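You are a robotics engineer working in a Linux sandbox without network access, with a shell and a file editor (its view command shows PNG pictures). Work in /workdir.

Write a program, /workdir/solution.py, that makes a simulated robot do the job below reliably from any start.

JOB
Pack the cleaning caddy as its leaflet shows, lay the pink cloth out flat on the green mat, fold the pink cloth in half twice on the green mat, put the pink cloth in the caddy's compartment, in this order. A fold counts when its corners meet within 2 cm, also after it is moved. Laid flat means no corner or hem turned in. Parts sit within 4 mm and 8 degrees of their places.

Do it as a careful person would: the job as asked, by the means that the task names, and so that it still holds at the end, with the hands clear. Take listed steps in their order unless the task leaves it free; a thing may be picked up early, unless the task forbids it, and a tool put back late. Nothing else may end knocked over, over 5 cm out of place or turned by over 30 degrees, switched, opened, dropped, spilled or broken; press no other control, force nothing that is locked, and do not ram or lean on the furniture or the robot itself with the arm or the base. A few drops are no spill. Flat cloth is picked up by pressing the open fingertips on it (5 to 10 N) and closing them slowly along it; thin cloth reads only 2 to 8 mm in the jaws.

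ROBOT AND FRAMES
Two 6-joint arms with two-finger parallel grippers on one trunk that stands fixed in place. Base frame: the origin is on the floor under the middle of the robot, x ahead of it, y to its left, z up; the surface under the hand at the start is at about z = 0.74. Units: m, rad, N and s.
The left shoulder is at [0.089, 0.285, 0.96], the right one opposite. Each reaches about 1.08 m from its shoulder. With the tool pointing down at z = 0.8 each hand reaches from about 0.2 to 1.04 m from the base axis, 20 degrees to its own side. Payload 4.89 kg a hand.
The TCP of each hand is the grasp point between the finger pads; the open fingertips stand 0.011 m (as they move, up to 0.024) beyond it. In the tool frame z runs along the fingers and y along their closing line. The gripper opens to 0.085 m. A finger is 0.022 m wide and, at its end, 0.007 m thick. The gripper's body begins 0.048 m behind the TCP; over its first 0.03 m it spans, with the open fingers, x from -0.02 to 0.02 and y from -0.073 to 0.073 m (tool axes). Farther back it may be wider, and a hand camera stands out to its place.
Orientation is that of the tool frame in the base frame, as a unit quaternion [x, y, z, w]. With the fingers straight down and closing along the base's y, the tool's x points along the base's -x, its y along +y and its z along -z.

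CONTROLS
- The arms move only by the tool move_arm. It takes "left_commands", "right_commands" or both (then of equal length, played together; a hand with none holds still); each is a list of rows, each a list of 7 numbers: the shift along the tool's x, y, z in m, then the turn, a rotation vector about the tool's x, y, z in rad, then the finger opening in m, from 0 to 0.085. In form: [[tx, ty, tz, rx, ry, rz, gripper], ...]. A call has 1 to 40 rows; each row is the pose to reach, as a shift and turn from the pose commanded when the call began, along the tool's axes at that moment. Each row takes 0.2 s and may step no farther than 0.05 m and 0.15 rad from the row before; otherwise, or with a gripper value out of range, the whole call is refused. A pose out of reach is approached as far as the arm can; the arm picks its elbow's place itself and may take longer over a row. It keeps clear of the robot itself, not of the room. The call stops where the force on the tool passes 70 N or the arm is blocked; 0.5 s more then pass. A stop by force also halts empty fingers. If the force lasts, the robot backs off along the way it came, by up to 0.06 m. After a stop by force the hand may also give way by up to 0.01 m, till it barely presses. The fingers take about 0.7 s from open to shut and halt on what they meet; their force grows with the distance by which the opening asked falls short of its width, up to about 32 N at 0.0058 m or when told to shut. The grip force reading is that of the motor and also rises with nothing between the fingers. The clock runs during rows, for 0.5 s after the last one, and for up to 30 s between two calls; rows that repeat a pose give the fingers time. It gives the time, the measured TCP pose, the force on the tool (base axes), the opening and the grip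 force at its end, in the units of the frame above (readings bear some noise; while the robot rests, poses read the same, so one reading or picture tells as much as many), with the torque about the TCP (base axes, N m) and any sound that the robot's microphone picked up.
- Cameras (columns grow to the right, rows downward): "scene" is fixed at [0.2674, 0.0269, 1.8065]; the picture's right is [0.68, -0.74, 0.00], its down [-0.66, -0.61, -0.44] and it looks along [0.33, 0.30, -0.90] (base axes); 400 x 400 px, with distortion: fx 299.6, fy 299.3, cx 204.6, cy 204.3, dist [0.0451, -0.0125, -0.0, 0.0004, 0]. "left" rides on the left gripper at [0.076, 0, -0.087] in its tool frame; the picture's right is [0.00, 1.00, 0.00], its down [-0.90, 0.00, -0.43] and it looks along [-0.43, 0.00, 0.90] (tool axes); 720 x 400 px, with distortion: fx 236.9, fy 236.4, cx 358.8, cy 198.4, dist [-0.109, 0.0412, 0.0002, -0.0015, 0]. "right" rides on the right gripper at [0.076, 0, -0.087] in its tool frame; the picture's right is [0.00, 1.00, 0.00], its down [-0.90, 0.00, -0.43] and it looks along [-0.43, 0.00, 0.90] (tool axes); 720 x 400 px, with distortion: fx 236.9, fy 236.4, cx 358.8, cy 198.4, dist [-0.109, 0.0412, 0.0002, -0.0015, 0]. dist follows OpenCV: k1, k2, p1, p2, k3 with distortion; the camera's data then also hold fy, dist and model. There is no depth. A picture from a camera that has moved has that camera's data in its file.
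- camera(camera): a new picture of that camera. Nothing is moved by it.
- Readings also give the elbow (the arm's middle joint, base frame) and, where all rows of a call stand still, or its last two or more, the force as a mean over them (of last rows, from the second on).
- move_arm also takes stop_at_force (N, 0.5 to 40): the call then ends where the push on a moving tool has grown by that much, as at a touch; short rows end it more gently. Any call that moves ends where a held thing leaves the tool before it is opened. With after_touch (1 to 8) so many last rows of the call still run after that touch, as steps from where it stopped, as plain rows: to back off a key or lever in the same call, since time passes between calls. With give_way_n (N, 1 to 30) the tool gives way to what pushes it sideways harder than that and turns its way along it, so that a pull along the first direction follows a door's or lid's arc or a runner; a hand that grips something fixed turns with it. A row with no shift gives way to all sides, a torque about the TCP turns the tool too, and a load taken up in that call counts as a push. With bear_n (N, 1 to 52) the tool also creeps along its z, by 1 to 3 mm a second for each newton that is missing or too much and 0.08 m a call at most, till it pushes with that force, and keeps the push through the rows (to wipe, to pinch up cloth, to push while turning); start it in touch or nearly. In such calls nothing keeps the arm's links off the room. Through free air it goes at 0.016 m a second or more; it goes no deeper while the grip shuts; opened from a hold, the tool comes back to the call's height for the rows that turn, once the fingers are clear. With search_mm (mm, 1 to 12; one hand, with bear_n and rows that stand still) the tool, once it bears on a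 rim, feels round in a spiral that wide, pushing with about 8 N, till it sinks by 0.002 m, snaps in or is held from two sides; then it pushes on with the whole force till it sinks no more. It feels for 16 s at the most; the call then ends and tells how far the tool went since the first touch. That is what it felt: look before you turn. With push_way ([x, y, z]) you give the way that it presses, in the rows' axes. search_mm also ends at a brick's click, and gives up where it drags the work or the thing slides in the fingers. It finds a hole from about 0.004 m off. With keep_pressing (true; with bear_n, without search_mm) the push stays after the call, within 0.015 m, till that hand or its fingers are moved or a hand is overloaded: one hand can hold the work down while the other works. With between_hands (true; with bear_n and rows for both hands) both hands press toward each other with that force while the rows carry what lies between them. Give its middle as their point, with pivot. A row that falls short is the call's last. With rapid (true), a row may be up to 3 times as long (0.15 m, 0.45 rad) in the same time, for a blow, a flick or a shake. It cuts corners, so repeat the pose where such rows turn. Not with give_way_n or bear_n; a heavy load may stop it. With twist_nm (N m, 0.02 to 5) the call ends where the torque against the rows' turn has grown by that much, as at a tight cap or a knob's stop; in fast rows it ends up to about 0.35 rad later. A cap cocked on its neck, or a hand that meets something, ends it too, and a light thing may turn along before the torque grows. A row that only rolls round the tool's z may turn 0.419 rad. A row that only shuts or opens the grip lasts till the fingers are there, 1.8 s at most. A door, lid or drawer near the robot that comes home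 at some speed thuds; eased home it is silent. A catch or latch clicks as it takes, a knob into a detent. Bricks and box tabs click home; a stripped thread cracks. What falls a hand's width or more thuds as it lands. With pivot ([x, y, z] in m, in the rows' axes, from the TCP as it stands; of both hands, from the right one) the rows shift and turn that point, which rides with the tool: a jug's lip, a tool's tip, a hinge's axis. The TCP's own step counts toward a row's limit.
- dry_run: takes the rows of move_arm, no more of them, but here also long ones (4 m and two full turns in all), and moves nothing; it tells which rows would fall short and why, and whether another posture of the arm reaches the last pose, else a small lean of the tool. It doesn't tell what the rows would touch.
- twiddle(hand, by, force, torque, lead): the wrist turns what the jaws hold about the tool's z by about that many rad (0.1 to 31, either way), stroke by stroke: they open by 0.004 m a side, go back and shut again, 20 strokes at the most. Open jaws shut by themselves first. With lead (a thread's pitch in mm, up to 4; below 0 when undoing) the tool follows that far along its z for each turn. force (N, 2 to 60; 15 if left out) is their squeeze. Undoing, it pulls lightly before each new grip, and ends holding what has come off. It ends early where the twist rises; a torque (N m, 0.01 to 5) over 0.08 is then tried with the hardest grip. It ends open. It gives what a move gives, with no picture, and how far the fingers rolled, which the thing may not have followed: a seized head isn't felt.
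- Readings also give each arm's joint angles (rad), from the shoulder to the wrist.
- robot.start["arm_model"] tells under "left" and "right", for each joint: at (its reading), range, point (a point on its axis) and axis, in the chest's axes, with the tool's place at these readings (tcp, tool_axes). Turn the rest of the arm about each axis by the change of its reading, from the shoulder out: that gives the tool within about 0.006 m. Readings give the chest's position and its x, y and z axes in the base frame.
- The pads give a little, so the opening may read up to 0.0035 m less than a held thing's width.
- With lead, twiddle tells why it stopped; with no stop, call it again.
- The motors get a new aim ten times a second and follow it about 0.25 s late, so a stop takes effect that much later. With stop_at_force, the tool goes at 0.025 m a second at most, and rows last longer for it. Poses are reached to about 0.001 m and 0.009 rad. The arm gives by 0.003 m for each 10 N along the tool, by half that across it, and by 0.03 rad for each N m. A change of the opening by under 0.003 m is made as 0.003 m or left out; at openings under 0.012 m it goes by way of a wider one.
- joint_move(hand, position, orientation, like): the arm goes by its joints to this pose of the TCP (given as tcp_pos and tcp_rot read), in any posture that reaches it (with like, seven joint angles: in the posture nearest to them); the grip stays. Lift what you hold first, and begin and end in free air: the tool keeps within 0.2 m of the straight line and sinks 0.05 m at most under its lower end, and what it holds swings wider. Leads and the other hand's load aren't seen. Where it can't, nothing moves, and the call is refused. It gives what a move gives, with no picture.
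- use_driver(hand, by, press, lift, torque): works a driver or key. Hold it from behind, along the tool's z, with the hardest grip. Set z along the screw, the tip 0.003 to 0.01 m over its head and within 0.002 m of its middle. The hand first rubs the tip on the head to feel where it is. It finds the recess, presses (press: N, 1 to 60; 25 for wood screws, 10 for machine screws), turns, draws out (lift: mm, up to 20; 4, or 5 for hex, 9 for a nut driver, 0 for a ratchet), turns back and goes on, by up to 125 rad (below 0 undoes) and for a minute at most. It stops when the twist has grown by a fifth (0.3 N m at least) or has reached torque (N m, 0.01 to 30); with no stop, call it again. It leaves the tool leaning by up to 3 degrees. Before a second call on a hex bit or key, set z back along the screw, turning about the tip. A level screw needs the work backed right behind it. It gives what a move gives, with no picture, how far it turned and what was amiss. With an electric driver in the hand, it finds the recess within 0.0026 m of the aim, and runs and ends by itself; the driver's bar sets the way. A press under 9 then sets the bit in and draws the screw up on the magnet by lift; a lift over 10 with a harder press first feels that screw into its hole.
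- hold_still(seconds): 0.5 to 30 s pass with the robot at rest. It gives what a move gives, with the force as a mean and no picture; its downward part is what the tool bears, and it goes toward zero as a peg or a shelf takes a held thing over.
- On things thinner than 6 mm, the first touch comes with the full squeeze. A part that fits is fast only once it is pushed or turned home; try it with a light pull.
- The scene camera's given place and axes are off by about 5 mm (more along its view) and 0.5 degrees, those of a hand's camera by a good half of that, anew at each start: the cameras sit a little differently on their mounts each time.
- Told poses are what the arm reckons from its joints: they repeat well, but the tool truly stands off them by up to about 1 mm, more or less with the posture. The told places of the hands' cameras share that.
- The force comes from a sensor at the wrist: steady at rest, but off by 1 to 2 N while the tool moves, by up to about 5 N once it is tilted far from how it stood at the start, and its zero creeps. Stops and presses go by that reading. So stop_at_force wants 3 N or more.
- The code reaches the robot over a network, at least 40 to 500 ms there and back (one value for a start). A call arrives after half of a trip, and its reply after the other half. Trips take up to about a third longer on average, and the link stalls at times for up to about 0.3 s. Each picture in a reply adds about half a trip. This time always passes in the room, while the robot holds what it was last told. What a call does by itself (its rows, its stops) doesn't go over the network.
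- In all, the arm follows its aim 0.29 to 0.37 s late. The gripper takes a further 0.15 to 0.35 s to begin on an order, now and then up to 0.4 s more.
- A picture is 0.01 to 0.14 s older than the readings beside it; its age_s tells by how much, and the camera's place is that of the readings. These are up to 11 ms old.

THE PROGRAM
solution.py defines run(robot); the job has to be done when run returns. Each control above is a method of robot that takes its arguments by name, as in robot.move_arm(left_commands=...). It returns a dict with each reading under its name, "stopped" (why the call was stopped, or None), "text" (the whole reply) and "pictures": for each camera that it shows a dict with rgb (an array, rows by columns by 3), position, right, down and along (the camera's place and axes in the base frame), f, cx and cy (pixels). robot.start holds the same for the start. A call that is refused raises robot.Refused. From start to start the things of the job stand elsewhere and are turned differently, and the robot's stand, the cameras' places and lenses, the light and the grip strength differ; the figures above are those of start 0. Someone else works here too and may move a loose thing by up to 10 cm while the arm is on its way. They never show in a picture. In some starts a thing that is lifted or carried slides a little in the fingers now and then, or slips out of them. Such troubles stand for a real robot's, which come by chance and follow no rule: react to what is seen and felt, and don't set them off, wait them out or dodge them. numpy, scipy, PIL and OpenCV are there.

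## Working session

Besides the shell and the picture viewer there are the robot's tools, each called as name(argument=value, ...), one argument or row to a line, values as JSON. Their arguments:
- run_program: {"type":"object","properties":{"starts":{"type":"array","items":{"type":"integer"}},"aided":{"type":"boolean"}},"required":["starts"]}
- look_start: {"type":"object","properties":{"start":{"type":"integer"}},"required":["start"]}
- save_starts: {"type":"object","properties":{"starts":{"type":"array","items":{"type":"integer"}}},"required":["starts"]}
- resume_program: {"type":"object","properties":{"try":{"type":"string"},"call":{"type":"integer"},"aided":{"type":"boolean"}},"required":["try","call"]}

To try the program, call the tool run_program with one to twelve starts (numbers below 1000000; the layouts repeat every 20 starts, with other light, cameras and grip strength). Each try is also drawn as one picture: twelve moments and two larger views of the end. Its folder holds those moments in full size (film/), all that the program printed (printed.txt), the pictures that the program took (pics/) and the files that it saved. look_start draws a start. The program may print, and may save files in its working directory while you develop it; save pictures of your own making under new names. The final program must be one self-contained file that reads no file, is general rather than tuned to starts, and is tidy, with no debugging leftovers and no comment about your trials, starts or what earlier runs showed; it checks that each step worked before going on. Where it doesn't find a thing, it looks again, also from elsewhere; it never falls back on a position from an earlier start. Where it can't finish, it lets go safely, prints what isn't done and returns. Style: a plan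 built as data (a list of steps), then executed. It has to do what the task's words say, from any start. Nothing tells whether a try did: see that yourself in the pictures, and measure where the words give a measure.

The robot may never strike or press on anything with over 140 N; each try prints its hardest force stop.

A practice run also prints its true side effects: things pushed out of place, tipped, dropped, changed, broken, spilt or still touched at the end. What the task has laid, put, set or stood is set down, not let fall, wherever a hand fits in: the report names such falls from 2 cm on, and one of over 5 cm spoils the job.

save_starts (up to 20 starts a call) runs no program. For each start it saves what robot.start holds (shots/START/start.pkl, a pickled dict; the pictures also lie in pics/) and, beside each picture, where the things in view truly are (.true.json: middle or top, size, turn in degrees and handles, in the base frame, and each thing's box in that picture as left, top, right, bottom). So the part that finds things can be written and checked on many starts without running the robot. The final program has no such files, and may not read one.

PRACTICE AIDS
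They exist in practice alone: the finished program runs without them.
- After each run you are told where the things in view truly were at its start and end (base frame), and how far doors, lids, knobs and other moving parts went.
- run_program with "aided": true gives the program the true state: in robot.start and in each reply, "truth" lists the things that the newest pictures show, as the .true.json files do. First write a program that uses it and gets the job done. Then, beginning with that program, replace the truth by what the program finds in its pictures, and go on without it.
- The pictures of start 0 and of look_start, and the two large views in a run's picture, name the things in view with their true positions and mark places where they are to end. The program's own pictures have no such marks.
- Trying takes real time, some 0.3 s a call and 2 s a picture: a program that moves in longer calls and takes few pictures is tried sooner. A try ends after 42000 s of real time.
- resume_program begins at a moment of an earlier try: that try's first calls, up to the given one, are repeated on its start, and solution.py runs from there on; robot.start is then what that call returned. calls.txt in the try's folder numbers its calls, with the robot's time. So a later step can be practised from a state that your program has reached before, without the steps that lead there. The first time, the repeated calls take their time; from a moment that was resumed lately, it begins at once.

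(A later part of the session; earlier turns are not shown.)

View /workdir/my/scenes.png

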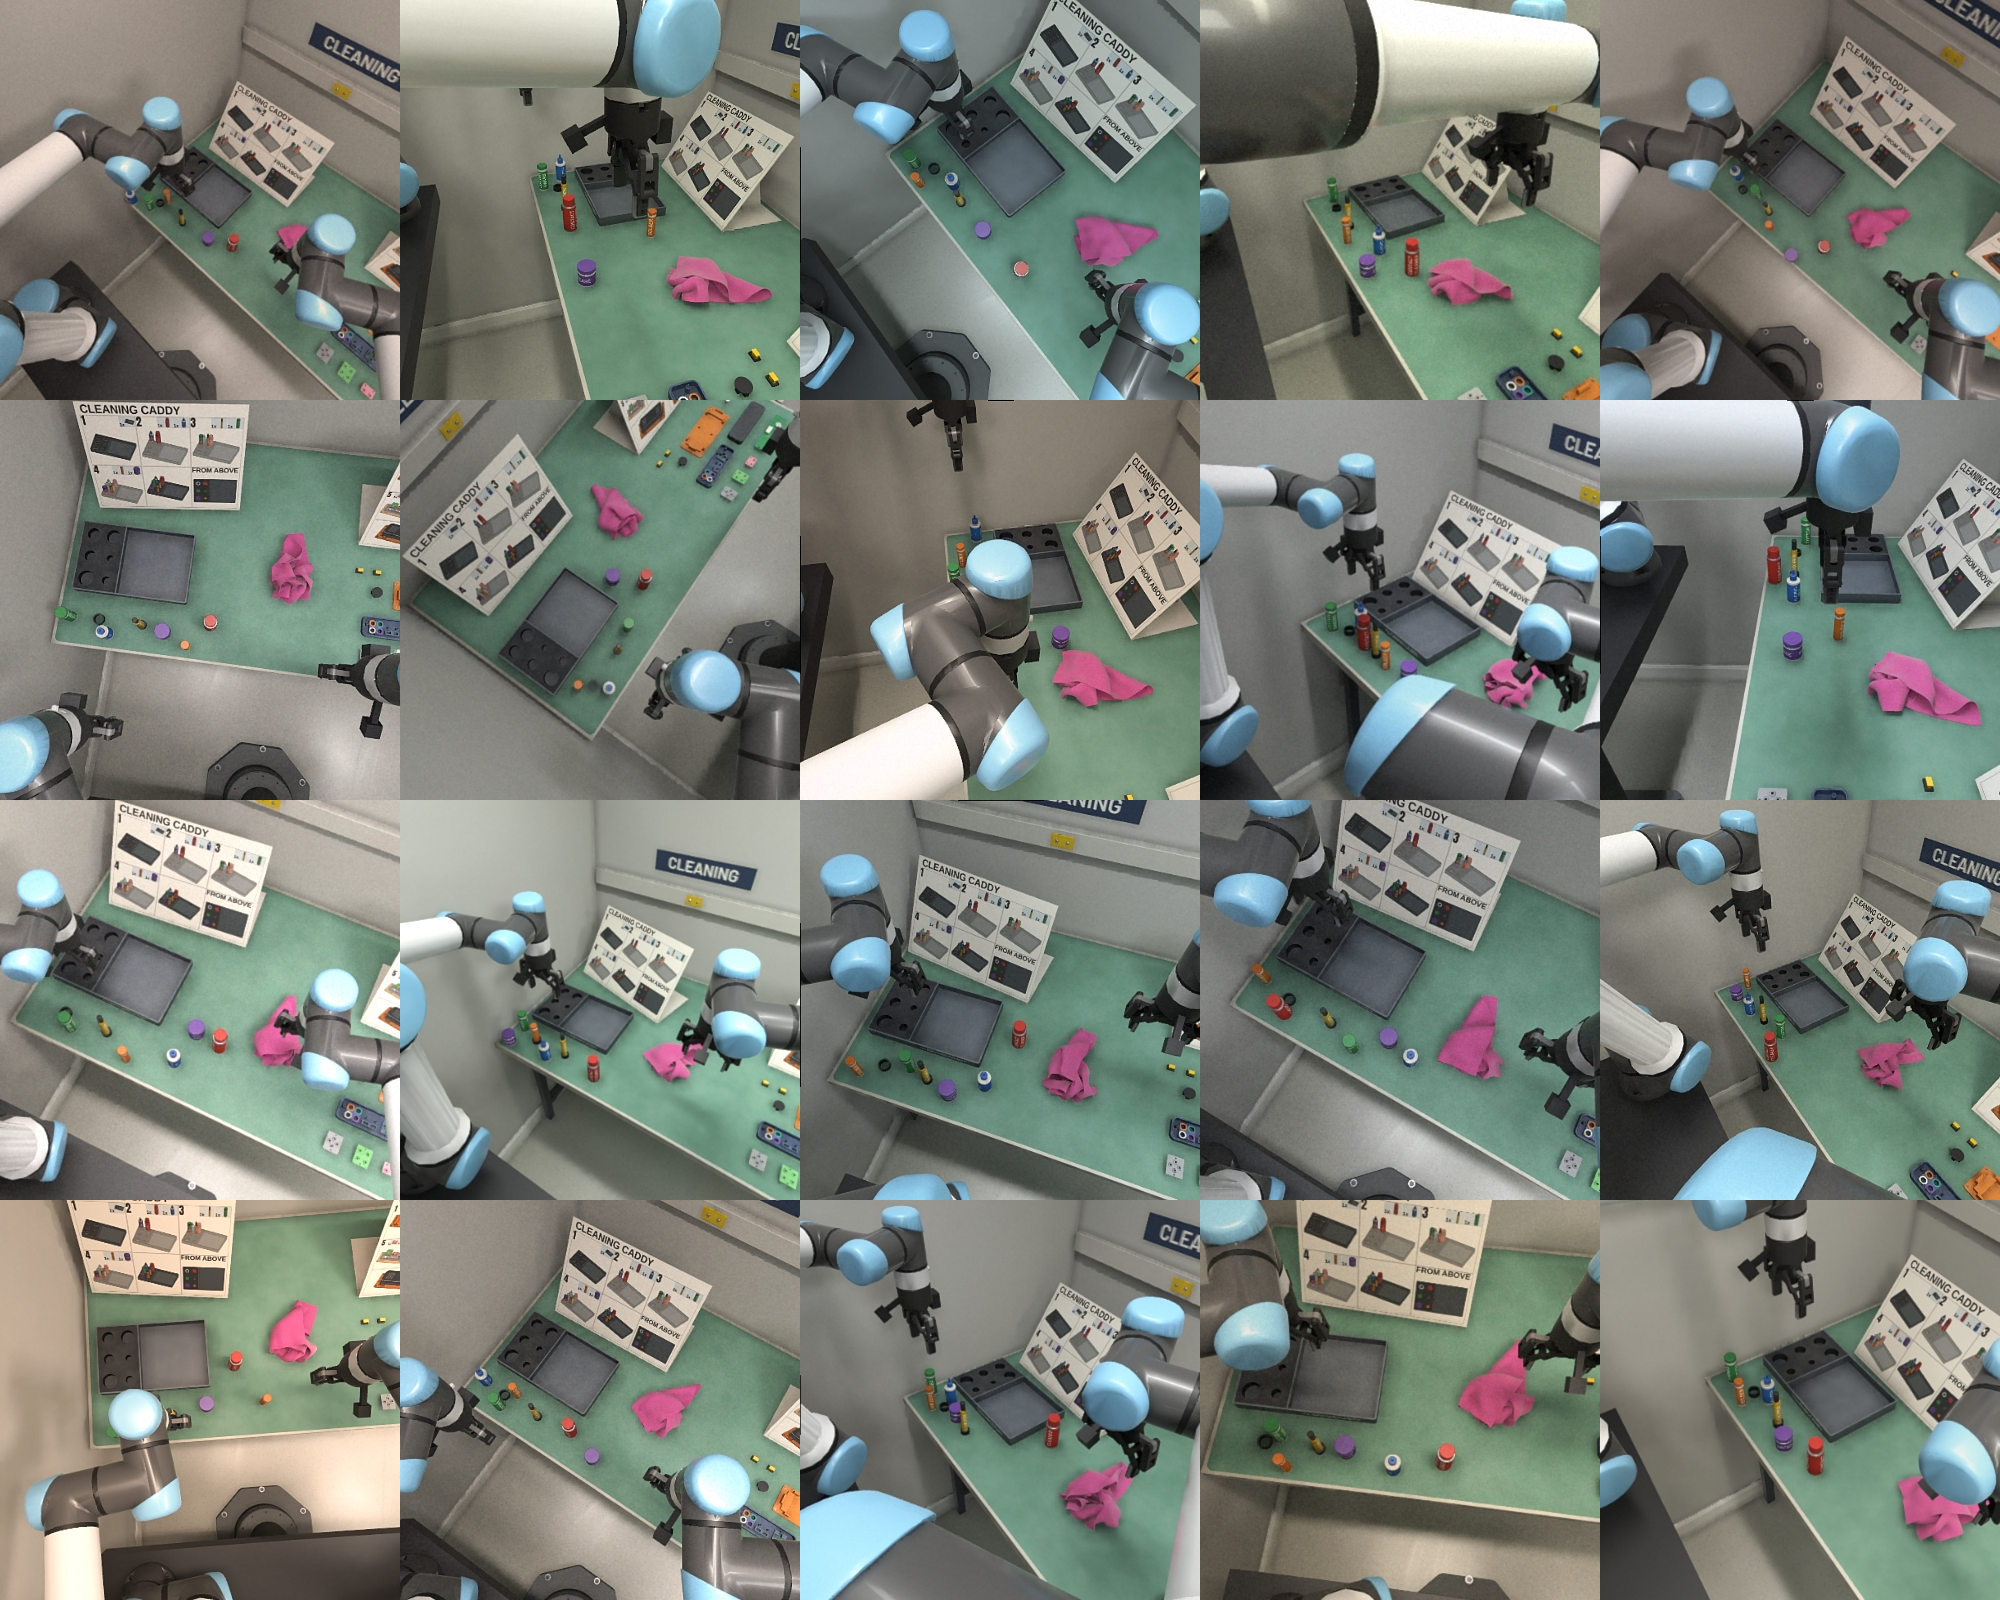

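View /workdir/my/lefts.png

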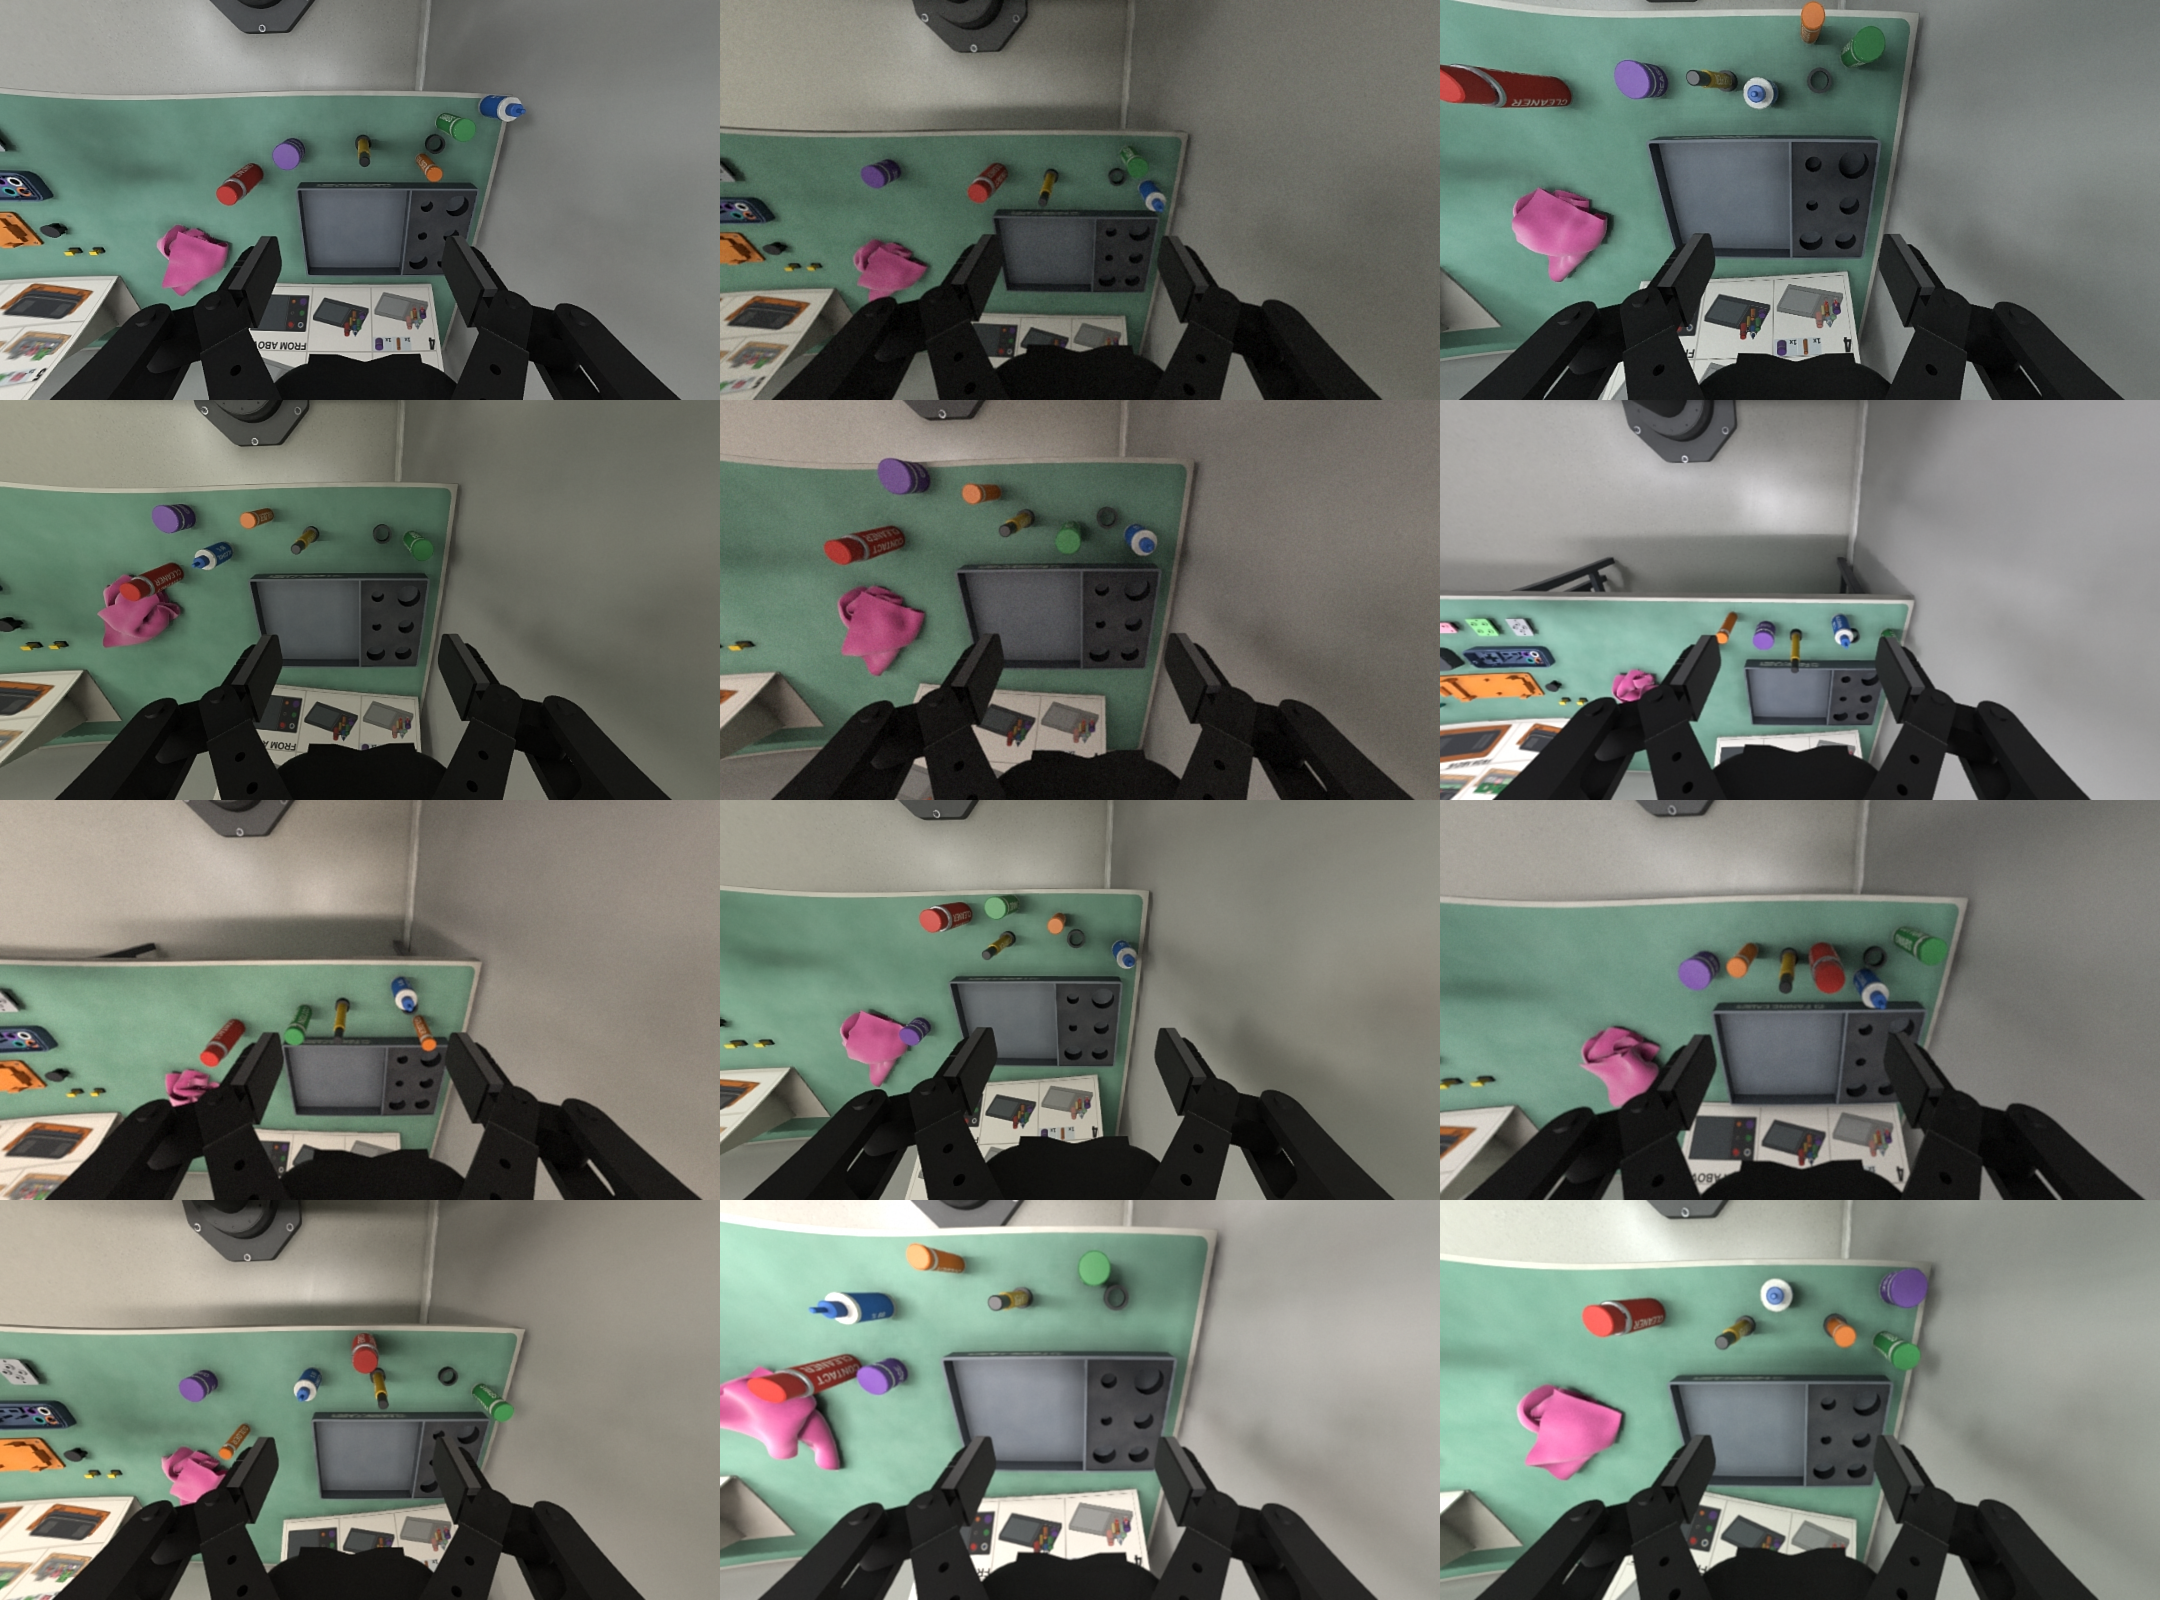

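```bash
cd /workdir; cat > solution.py <<'EOF'
import numpy as np, cv2, time
from scipy.spatial.transform import Rotation as Rot

def down(yaw=0.0, pitch=0.0):
    return Rot.from_euler('z', yaw) * Rot.from_euler('y', -pitch) * Rot.from_quat([0, 1, 0, 0])

class Arm:
    def __init__(s, robot):
        s.r = robot; s.last = robot.start
        s.grip = {'left': .085, 'right': .085}
    def pose(s, h):
        return np.array(s.last[h + '_tcp_pos']), Rot.from_quat(s.last[h + '_tcp_rot'])
    def go(s, h, p, R, g=None, step=0.04, **kw):
        if g is not None: s.grip[h] = g
        p0, R0 = s.pose(h)
        d = R0.inv().apply(np.array(p) - p0); w = (R0.inv() * R).as_rotvec()
        n = int(max(1, np.ceil(np.linalg.norm(d) / step), np.ceil(np.linalg.norm(w) / 0.12)))
        rows = [[*(d * (i + 1) / n), *(w * (i + 1) / n), s.grip[h]] for i in range(n)]
        t = time.time()
        s.last = s.r.move_arm(**{h + '_commands': rows}, **kw)
        print('go', h, np.round(p, 3), n, 'real', round(time.time() - t, 2), list(s.last['pictures']) if 'pictures' in s.last else None)
        return s.last

def run(robot):
    a = Arm(robot)
    print(robot.start['truth'])
    print([x for x in dir(robot) if not x.startswith('_')])
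    r = a.go('left', [0.70, 0.42, 1.02], down(0, 0))
    print(r['text']); print(r.keys())
    r = robot.camera(camera='left'); print(r['text']); print(r.keys())
    a.go('left', [0.80, 0.42, 1.0], down(0, 0.3))
    robot.camera(camera='left')
    a.go('left', [0.88, 0.40, 0.93], down(0, 0.4))
    robot.camera(camera='left')
    a.go('left', [0.70, 0.50, 0.88], down(0, 0))
    robot.camera(camera='left')
    r = robot.dry_run(left_commands=[[0, 0, -0.1, 0, 0, 0, 0.085], [0, 0, -0.1, 0, 0, 1.5, 0.085], [-0.5, 0, -0.1, 0, 0, 1.5, 0.085]])
    print(r)
    a.go('right', [0.78, 0.0, 0.98], down(0, 0))
    robot.camera(camera='right')
    robot.camera(camera='scene')
EOF
```

```text
(no output)
```

run_program(
  starts=[0],
  aided=true,
)

```text
start 0: the program ran to its end; ended at 13 s after 12 calls; force stops 0; side effects: none; picture: runs/003_start0/film.png
truly, at the start (base frame, m): alcohol bottle middle [0.468, 0.598, 0.789], turned -179.0 degrees; contact cleaner can middle [0.588, 0.187, 0.792], turned 20.0 degrees; swab tube middle [0.496, 0.525, 0.785], turned 4.0 degrees; flux pen middle [0.533, 0.389, 0.799], turned -90.0 degrees; grease pot middle [0.545, 0.267, 0.765], turned 113.0 degrees; solder tube middle [0.561, 0.494, 0.783], turned -114.0 degrees; pink cloth middle [0.78, 0.014, 0.76], its own corners [[0.758, -0.008, 0.741], [0.719, 0.051, 0.759], [0.707, 0.01, 0.761], [0.876, -0.089, 0.741]], 24% lying open; caddy's compartment top [0.71, 0.373, 0.745], turned 90.0 degrees; direction contact pad middle [0.523, -0.25, 0.75], turned -90.0 degrees; cleaning caddy middle [0.71, 0.435, 0.755], turned -90.0 degrees; menu key middle [0.773, -0.215, 0.747], turned -90.0 degrees; direction key middle [0.713, -0.265, 0.747], turned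 -90.0 degrees; front shell middle [0.613, -0.315, 0.752], turned -90.0 degrees; button contact pad middle [0.523, -0.325, 0.75], turned -90.0 degrees; menu key middle [0.773, -0.265, 0.747], turned -90.0 degrees
truly, at the end (base frame, m): alcohol bottle middle [0.468, 0.598, 0.789], turned -179.0 degrees; contact cleaner can middle [0.588, 0.187, 0.792], turned 20.0 degrees; swab tube middle [0.496, 0.525, 0.785], turned 4.0 degrees; flux pen middle [0.533, 0.389, 0.799], turned -90.0 degrees; grease pot middle [0.545, 0.267, 0.765], turned 113.0 degrees; solder tube middle [0.561, 0.494, 0.783], turned -114.0 degrees; pink cloth middle [0.78, 0.014, 0.76], its own corners [[0.758, -0.008, 0.741], [0.719, 0.051, 0.759], [0.707, 0.01, 0.761], [0.876, -0.089, 0.741]], 24% lying open; caddy's compartment top [0.71, 0.373, 0.745], turned 90.0 degrees; cleaning caddy middle [0.71, 0.435, 0.755], turned -90.0 degrees; leaflet middle [0.958, 0.343, 0.873], turned -90.0 degrees; menu key middle [0.773, -0.215, 0.747], turned -90.0 degrees; menu key middle [0.773, -0.265, 0.747], turned -90.0 degrees; direction key middle [0.713, -0.265, 0.747], turned -90.0 degrees; front shell middle [0.613, -0.315, 0.752], turned -90.0 degrees; direction contact pad middle [0.523, -0.25, 0.75], turned -90.0 degrees
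d fall short': 'row 3 (row 3: joint 3 at its end (1 is at the shoulder); short by 0.258 m and 0.0 rad; no clear posture reaches the last pose from here)', 'truth': [{'name': 'alcohol bottle', 'centre': [0.468, 0.598, 0.789], 'size': [0.034, 0.034, 0.098], 'yaw': -179.0, 'tilt': 0, 'foot_top_z': [0.74, 0.838]}, {'name': 'contact cleaner can', 'centre': [0.588, 0.187, 0.792], 'size': [0.038, 0.038, 0.104], 'yaw': 20.0, 'tilt': 0, 'foot_top_z': [0.74, 0.844]}, {'name': 'swab tube', 'centre': [0.496, 0.525, 0.785], 'size': [0.032, 0.032, 0.09], 'yaw': 4.0, 'tilt': 0, 'foot_top_z': [0.74, 0.83]}, {'name': 'flux pen', 'centre': [0.533, 0.389, 0.799], 'size': [0.017, 0.017, 0.118], 'yaw': -90.0, 'tilt': 0, 'foot_top_z': [0.74, 0.858]}, {'name': 'grease pot', 'centre': [0.545, 0.267, 0.765], 'size': [0.044, 0.044, 0.05], 'yaw': 113.0, 'tilt': 0, 'foot_top_z': [0.74, 0.79]}, {'name': 'solder tube', 'centre': [0.561, 0.494, 0.783], 'size': [0.023, 0.023, 0.086], 'yaw': -114.0, 'tilt': 0, 'foot_top_z': [0.74, 0.826]}, {'name': 'pink cloth', 'centre': [0.78, 0.014, 0.76], 'corners': [[0.706, -0.011, 0.755], [0.876, -0.089, 0.741], [0.892, -0.041, 0.764], [0.747, 0.102, 0.746]], 'top_z': 0.809, 'own_corners': [[0.758, -0.008, 0.741], [0.719, 0.051, 0.759], [0.707, 0.01, 0.761], [0.876, -0.089, 0.741]], 'lies_open': 0.24}, {'name': "caddy's compartment", 'top': [0.71, 0.373, 0.745], 'size': [0.198, 0.198], 'yaw': 90.0}, {'name': 'cleaning caddy', 'centre': [0.71, 0.435, 0.755], 'size': [0.33, 0.206, 0.03], 'yaw': -90.0, 'tilt': 0, 'foot_top_z': [0.74, 0.77]}, {'name': 'leaflet', 'centre': [0.958, 0.343, 0.873], 'size': [0.42, 0.193, 0.265], 'yaw': -90.0, 'tilt': 0, 'foot_top_z': [0.74, 1.005]}, {'name': 'direction contact pad', 'centre': [0.523, -0.25, 0.75], 'size': [0.038, 0.046, 0.004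], 'yaw': -90.0, 'tilt': 0, 'foot_top_z': [0.748, 0.752]}, {'name': 'direction key', 'centre': [0.713, -0.265, 0.747], 'size': [0.03, 0.03, 0.015], 'yaw': -90.0, 'tilt': 0, 'foot_top_z': [0.74, 0.755]}, {'name': 'front shell', 'centre': [0.613, -0.315, 0.752], 'size': [0.168, 0.058, 0.023], 'yaw': -90.0, 'tilt': 0, 'foot_top_z': [0.74, 0.763]}, {'name': 'button contact pad', 'centre': [0.523, -0.325, 0.75], 'size': [0.038, 0.046, 0.004], 'yaw': -90.0, 'tilt': 0, 'foot_top_z': [0.748, 0.752]}, {'name': 'menu key', 'centre': [0.773, -0.265, 0.747], 'size': [0.015, 0.01, 0.014], 'yaw': -90.0, 'tilt': 0, 'foot_top_z': [0.74, 0.754]}], 'pictures': {}}
go right [0.78 0.   0.98] 6 real 4.46 []
```

```bash
cd /workdir; ls -R runs/003_start0; cat runs/003_start0/calls.txt; cut -c1-700 runs/003_start0/printed.txt
```

```text
runs/003_start0:
calls.txt
film
film.png
pics
printed.txt
solution.py

runs/003_start0/film:
00_0s.png
01_0s.png
02_6s.png
03_6s.png
04_6s.png
05_12s.png
06_12s.png
07_13s.png
08_13s.png
09_13s.png
10_13s.png
11_13s.png

runs/003_start0/pics:
000_left.json
000_left.png
000_right.json
000_right.png
000_scene.json
000_scene.png
002_left.json
002_left.png
004_left.json
004_left.png
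007_left.json
007_left.png
009_left.json
009_left.png
013_right.json
013_right.png
014_scene.json
014_scene.png
1 2.1 s move_arm
2 2.5 s camera
3 4.2 s move_arm
4 4.5 s camera
5 6.4 s move_arm
6 6.7 s camera
7 8.9 s move_arm
8 9.2 s camera
9 9.7 s dry_run
10 11.9 s move_arm
11 12.2 s camera
12 12.6 s camera
[{'name': 'alcohol bottle', 'centre': [0.468, 0.598, 0.789], 'size': [0.034, 0.034, 0.098], 'yaw': -179.0, 'tilt': 0, 'foot_top_z': [0.74, 0.838]}, {'name': 'contact cleaner can', 'centre': [0.588, 0.187, 0.792], 'size': [0.038, 0.038, 0.104], 'yaw': 20.0, 'tilt': 0, 'foot_top_z': [0.74, 0.844]}, {'name': 'swab tube', 'centre': [0.496, 0.525, 0.785], 'size': [0.032, 0.032, 0.09], 'yaw': 4.0, 'tilt': 0, 'foot_top_z': [0.74, 0.83]}, {'name': 'flux pen', 'centre': [0.533, 0.389, 0.799], 'size': [0.017, 0.017, 0.118], 'yaw': -90.0, 'tilt': 0, 'foot_top_z': [0.74, 0.858]}, {'name': 'grease pot', 'centre': [0.545, 0.267, 0.765], 'size': [0.044, 0.044, 0.05], 'yaw': 113.0, 'tilt': 0, 'foot_top_z': 
['Refused', 'start']
go left [0.7  0.42 1.02] 5 real 3.64 []
clock: 2.1
left_tcp_pos: [0.6996, 0.4195, 1.0196]
left_tcp_rot: [0.0, 1.0, -0.001, 0.0]
left_contact_force: [0.2, 0.0, 0.1]
left_moment: [-0.01, 0.03, 0.01]
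left_grip_width: 0.0852
left_gripper_force: 0.0
left_joint angles: [-0.211, 0.351, 0.0, 1.473, 1.822, 1.569, -0.209]
left_elbow: [0.2038, 0.4442, 1.3591]
right_tcp_pos: [0.5606, -0.0115, 1.0178]
right_tcp_rot: [0.0, 1.0, 0.0, 0.0]
right_contact_force: [0.1, 0.2, -0.3]
right_moment: [-0.02, 0.01, 0.0]
right_grip_width: 0.0852
right_gripper_force: 0.0
right_joint angles: [0.476, 0.367, 0.0, 1.456, 1.822, 1.571, 0.475]
right_elbow: [0.1921, -0.3441, 1.3572]
left joints allow a turn about the tool's z of: [2.793, -3.142]
chest position: [0.0001, -0.0, 0.9601]
chest axes: [[1.0, -0.0001, 0.0001], [0.0001, 1.0, 0.0], [-0.0001, 0.0, 1.0]]
dict_keys(['stopped', 'text', 'clock', 'left_tcp_pos', 'left_tcp_rot', 'left_contact_force', 'left_moment', 'left_grip_width', 'left_gripper_force', 'left_joint angles', 'left_elbow', 'right_tcp_pos', 'right_tcp_rot', 'right_contact_force', 'right_moment', 'right_grip_width', 'right_gripper_force', 'right_joint angles', 'right_elbow', "left joints allow a turn about the tool's z of", 'chest position', 'chest axes', 'truth', 'pictures'])
taken
dict_keys(['stopped', 'text', 'taken', 'truth', 'pictures'])
go left [0.8  0.42 1.  ] 3 real 4.6 []
go left [0.88 0.4  0.93] 3 real 3.27 []
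go left [0.7  0.5  0.88] 6 real 4.08 []
{'stopped': None, 'text': 'left hand would fall short: row 3 (row 3: joint 3 at its end (1 is at the shoulder); short by 0.258 m and 0.0 rad; no clear posture reaches the last pose from here)', 'left hand would fall short': 'row 3 (row 3: joint 3 at its end (1 is at the shoulder); short by 0.258 m and 0.0 rad; no clear posture reaches the last pose from here)', 'truth': [{'name': 'alcohol bottle', 'centre': [0.468, 0.598, 0.789], 'size': [0.034, 0.034, 0.098], 'yaw': -179.0, 'tilt': 0, 'foot_top_z': [0.74, 0.838]}, {'name': 'contact cleaner can', 'centre': [0.588, 0.187, 0.792], 'size': [0.038, 0.038, 0.104], 'yaw': 20.0, 'tilt': 0, 'foot_top_z': [0.74, 0.844]}, {'name': 'swab tube', 'centre
go right [0.78 0.   0.98] 6 real 4.46 []
```

View /workdir/runs/003_start0/film.png

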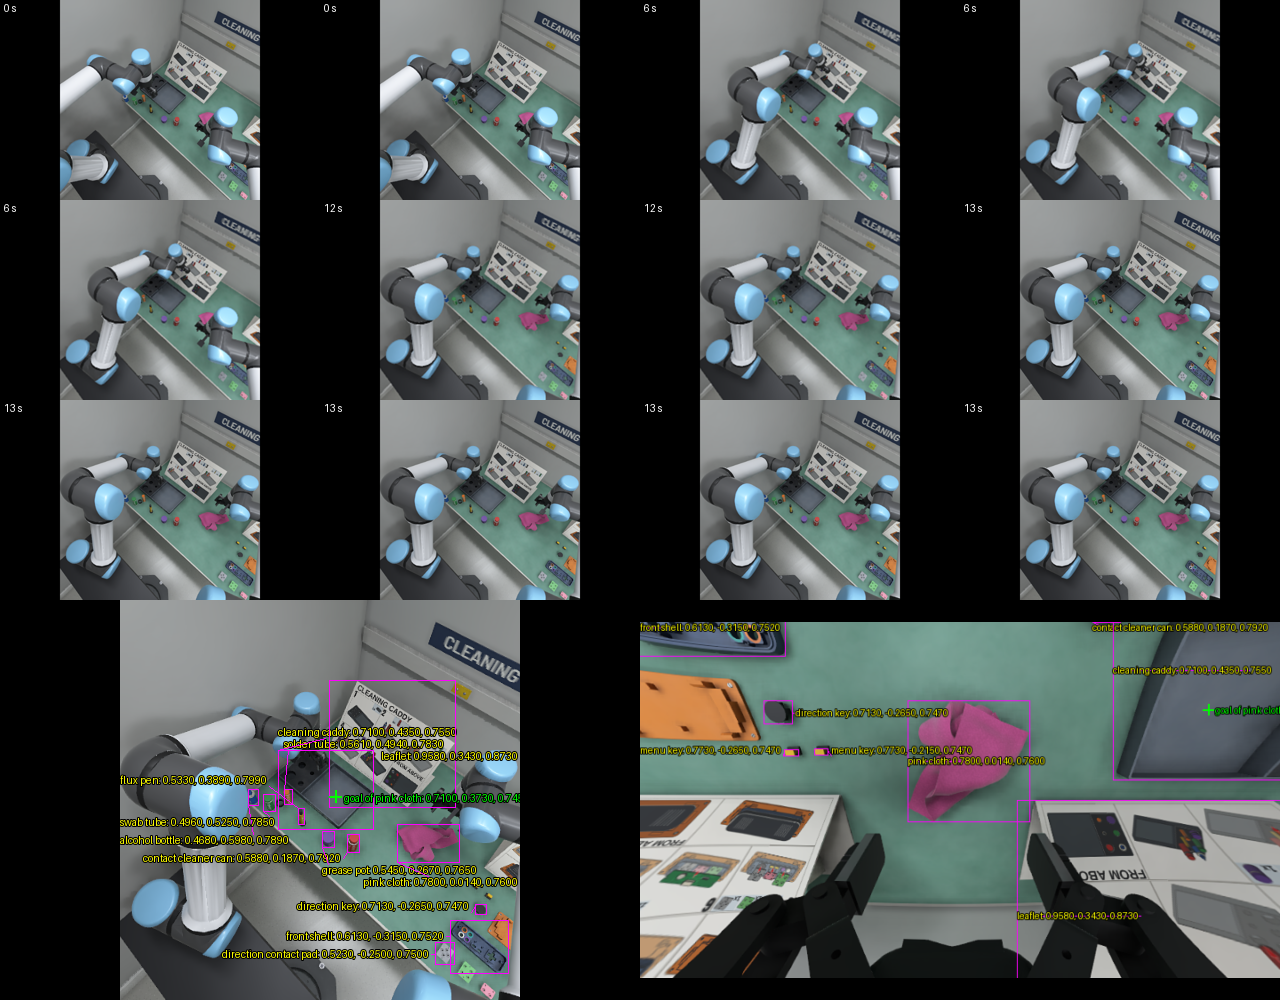

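```bash
cd /workdir; python3 -c "
import cv2,numpy as np
a=[cv2.imread(f'runs/003_start0/pics/{n}.png') for n in ['002_left','004_left','007_left','009_left']]
a=[cv2.rotate(x,cv2.ROTATE_180) for x in a]
cv2.imwrite('my/a.png',cv2.resize(np.vstack([np.hstack(a[:2]),np.hstack(a[2:])]),None,fx=1.4,fy=1.4,interpolation=cv2.INTER_CUBIC))
"
```

```text
(no output)
```

View /workdir/my/a.png

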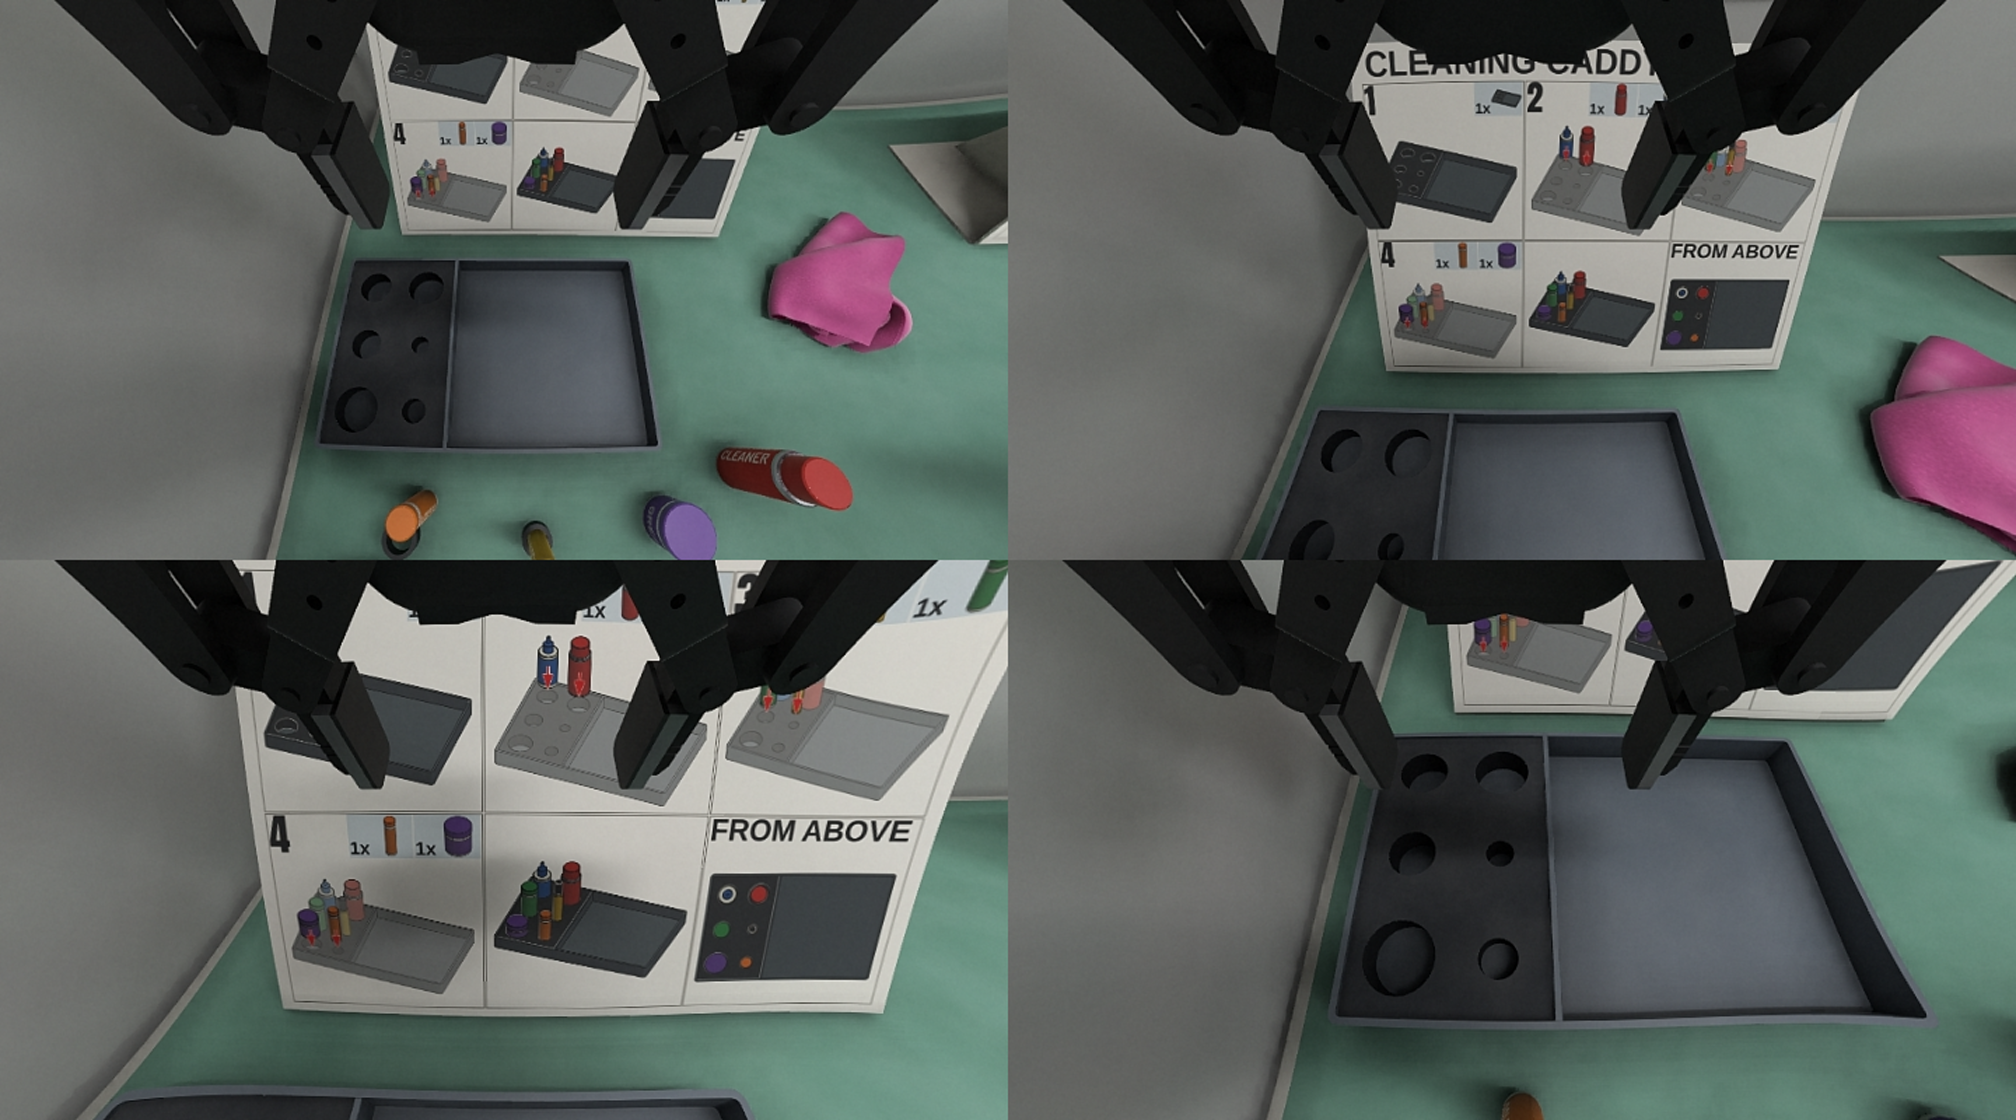

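```bash
cd /workdir; mkdir -p dev; cat > dev/camlib.py <<'EOF'
import numpy as np, cv2, json
def load(path):
    d = json.load(open(path + '.json'))
    d = {k: (np.array(v) if isinstance(v, list) else v) for k, v in d.items()}
    d['rgb'] = cv2.imread(path + '.png')[:, :, ::-1].copy()
    return d
def project(c, P):
    P = np.asarray(P, float); q = (P - c['position']) @ np.array([c['right'], c['down'], c['along']]).T
    x, y = q[..., 0] / q[..., 2], q[..., 1] / q[..., 2]
    k1, k2, p1, p2, k3 = c['dist']; r2 = x * x + y * y; g = 1 + r2 * (k1 + r2 * (k2 + r2 * k3))
    return np.stack([c['f'] * (x * g + 2 * p1 * x * y + p2 * (r2 + 2 * x * x)) + c['cx'], c['fy'] * (y * g + p1 * (r2 + 2 * y * y) + 2 * p2 * x * y) + c['cy']], -1)
def rays(c, uv):
    K = np.array([[c['f'], 0, c['cx']], [0, c['fy'], c['cy']], [0, 0, 1]])
    n = cv2.undistortPointsIter(np.asarray(uv, float).reshape(-1, 1, 2), K, np.asarray(c['dist'], float), None, None, (3, 60, 1e-9)).reshape(-1, 2)
    return np.c_[n, np.ones(len(n))] @ np.array([c['right'], c['down'], c['along']])
def onplane(c, uv, z):
    d = rays(c, uv); return c['position'] + d * ((z - c['position'][2]) / d[:, 2:3])
def ortho(c, z, x0, x1, y0, y1, res):
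    xs = np.arange(x1, x0, -res); ys = np.arange(y1, y0, -res)
    X, Y = np.meshgrid(xs, ys, indexing='ij')
    uv = project(c, np.stack([X, Y, np.full_like(X, z)], -1)).astype(np.float32)
    return cv2.remap(c['rgb'], uv[..., 0], uv[..., 1], cv2.INTER_CUBIC)
EOF
cat > dev/t1.py <<'EOF'
import sys; sys.path.insert(0,'dev')
from camlib import *
o=[]
for n in ['002_left','009_left']:
    c=load('runs/003_start0/pics/'+n)
    im=ortho(c,0.77,0.59,0.83,0.25,0.62,0.0004).astype(float)
    o.append(np.clip((im/255)**0.7*400,0,255).astype(np.uint8))
cv2.imwrite('my/a.png',np.hstack(o)[:,:,::-1])
c=load('shots/0/pics/000_left')
print('wall floor',onplane(c,[[424,30],[421,60],[419,85],[430,30]],0.0))
print('bench corner',onplane(c,[[513,95],[505,100],[480,220],[300,91],[300,96]],0.74))
EOF
python3 dev/t1.py
```

```text
wall floor [[0.2138376  0.65487691 0.        ]
 [0.32860873 0.65224566 0.        ]
 [0.43102324 0.65229106 0.        ]
 [0.21316157 0.68024943 0.        ]]
bench corner [[0.45046957 0.63989527 0.74      ]
 [0.45881719 0.62779354 0.74      ]
 [0.69202451 0.63410576 0.74      ]
 [0.4501461  0.28744891 0.74      ]
 [0.45782658 0.28677916 0.74      ]]
```

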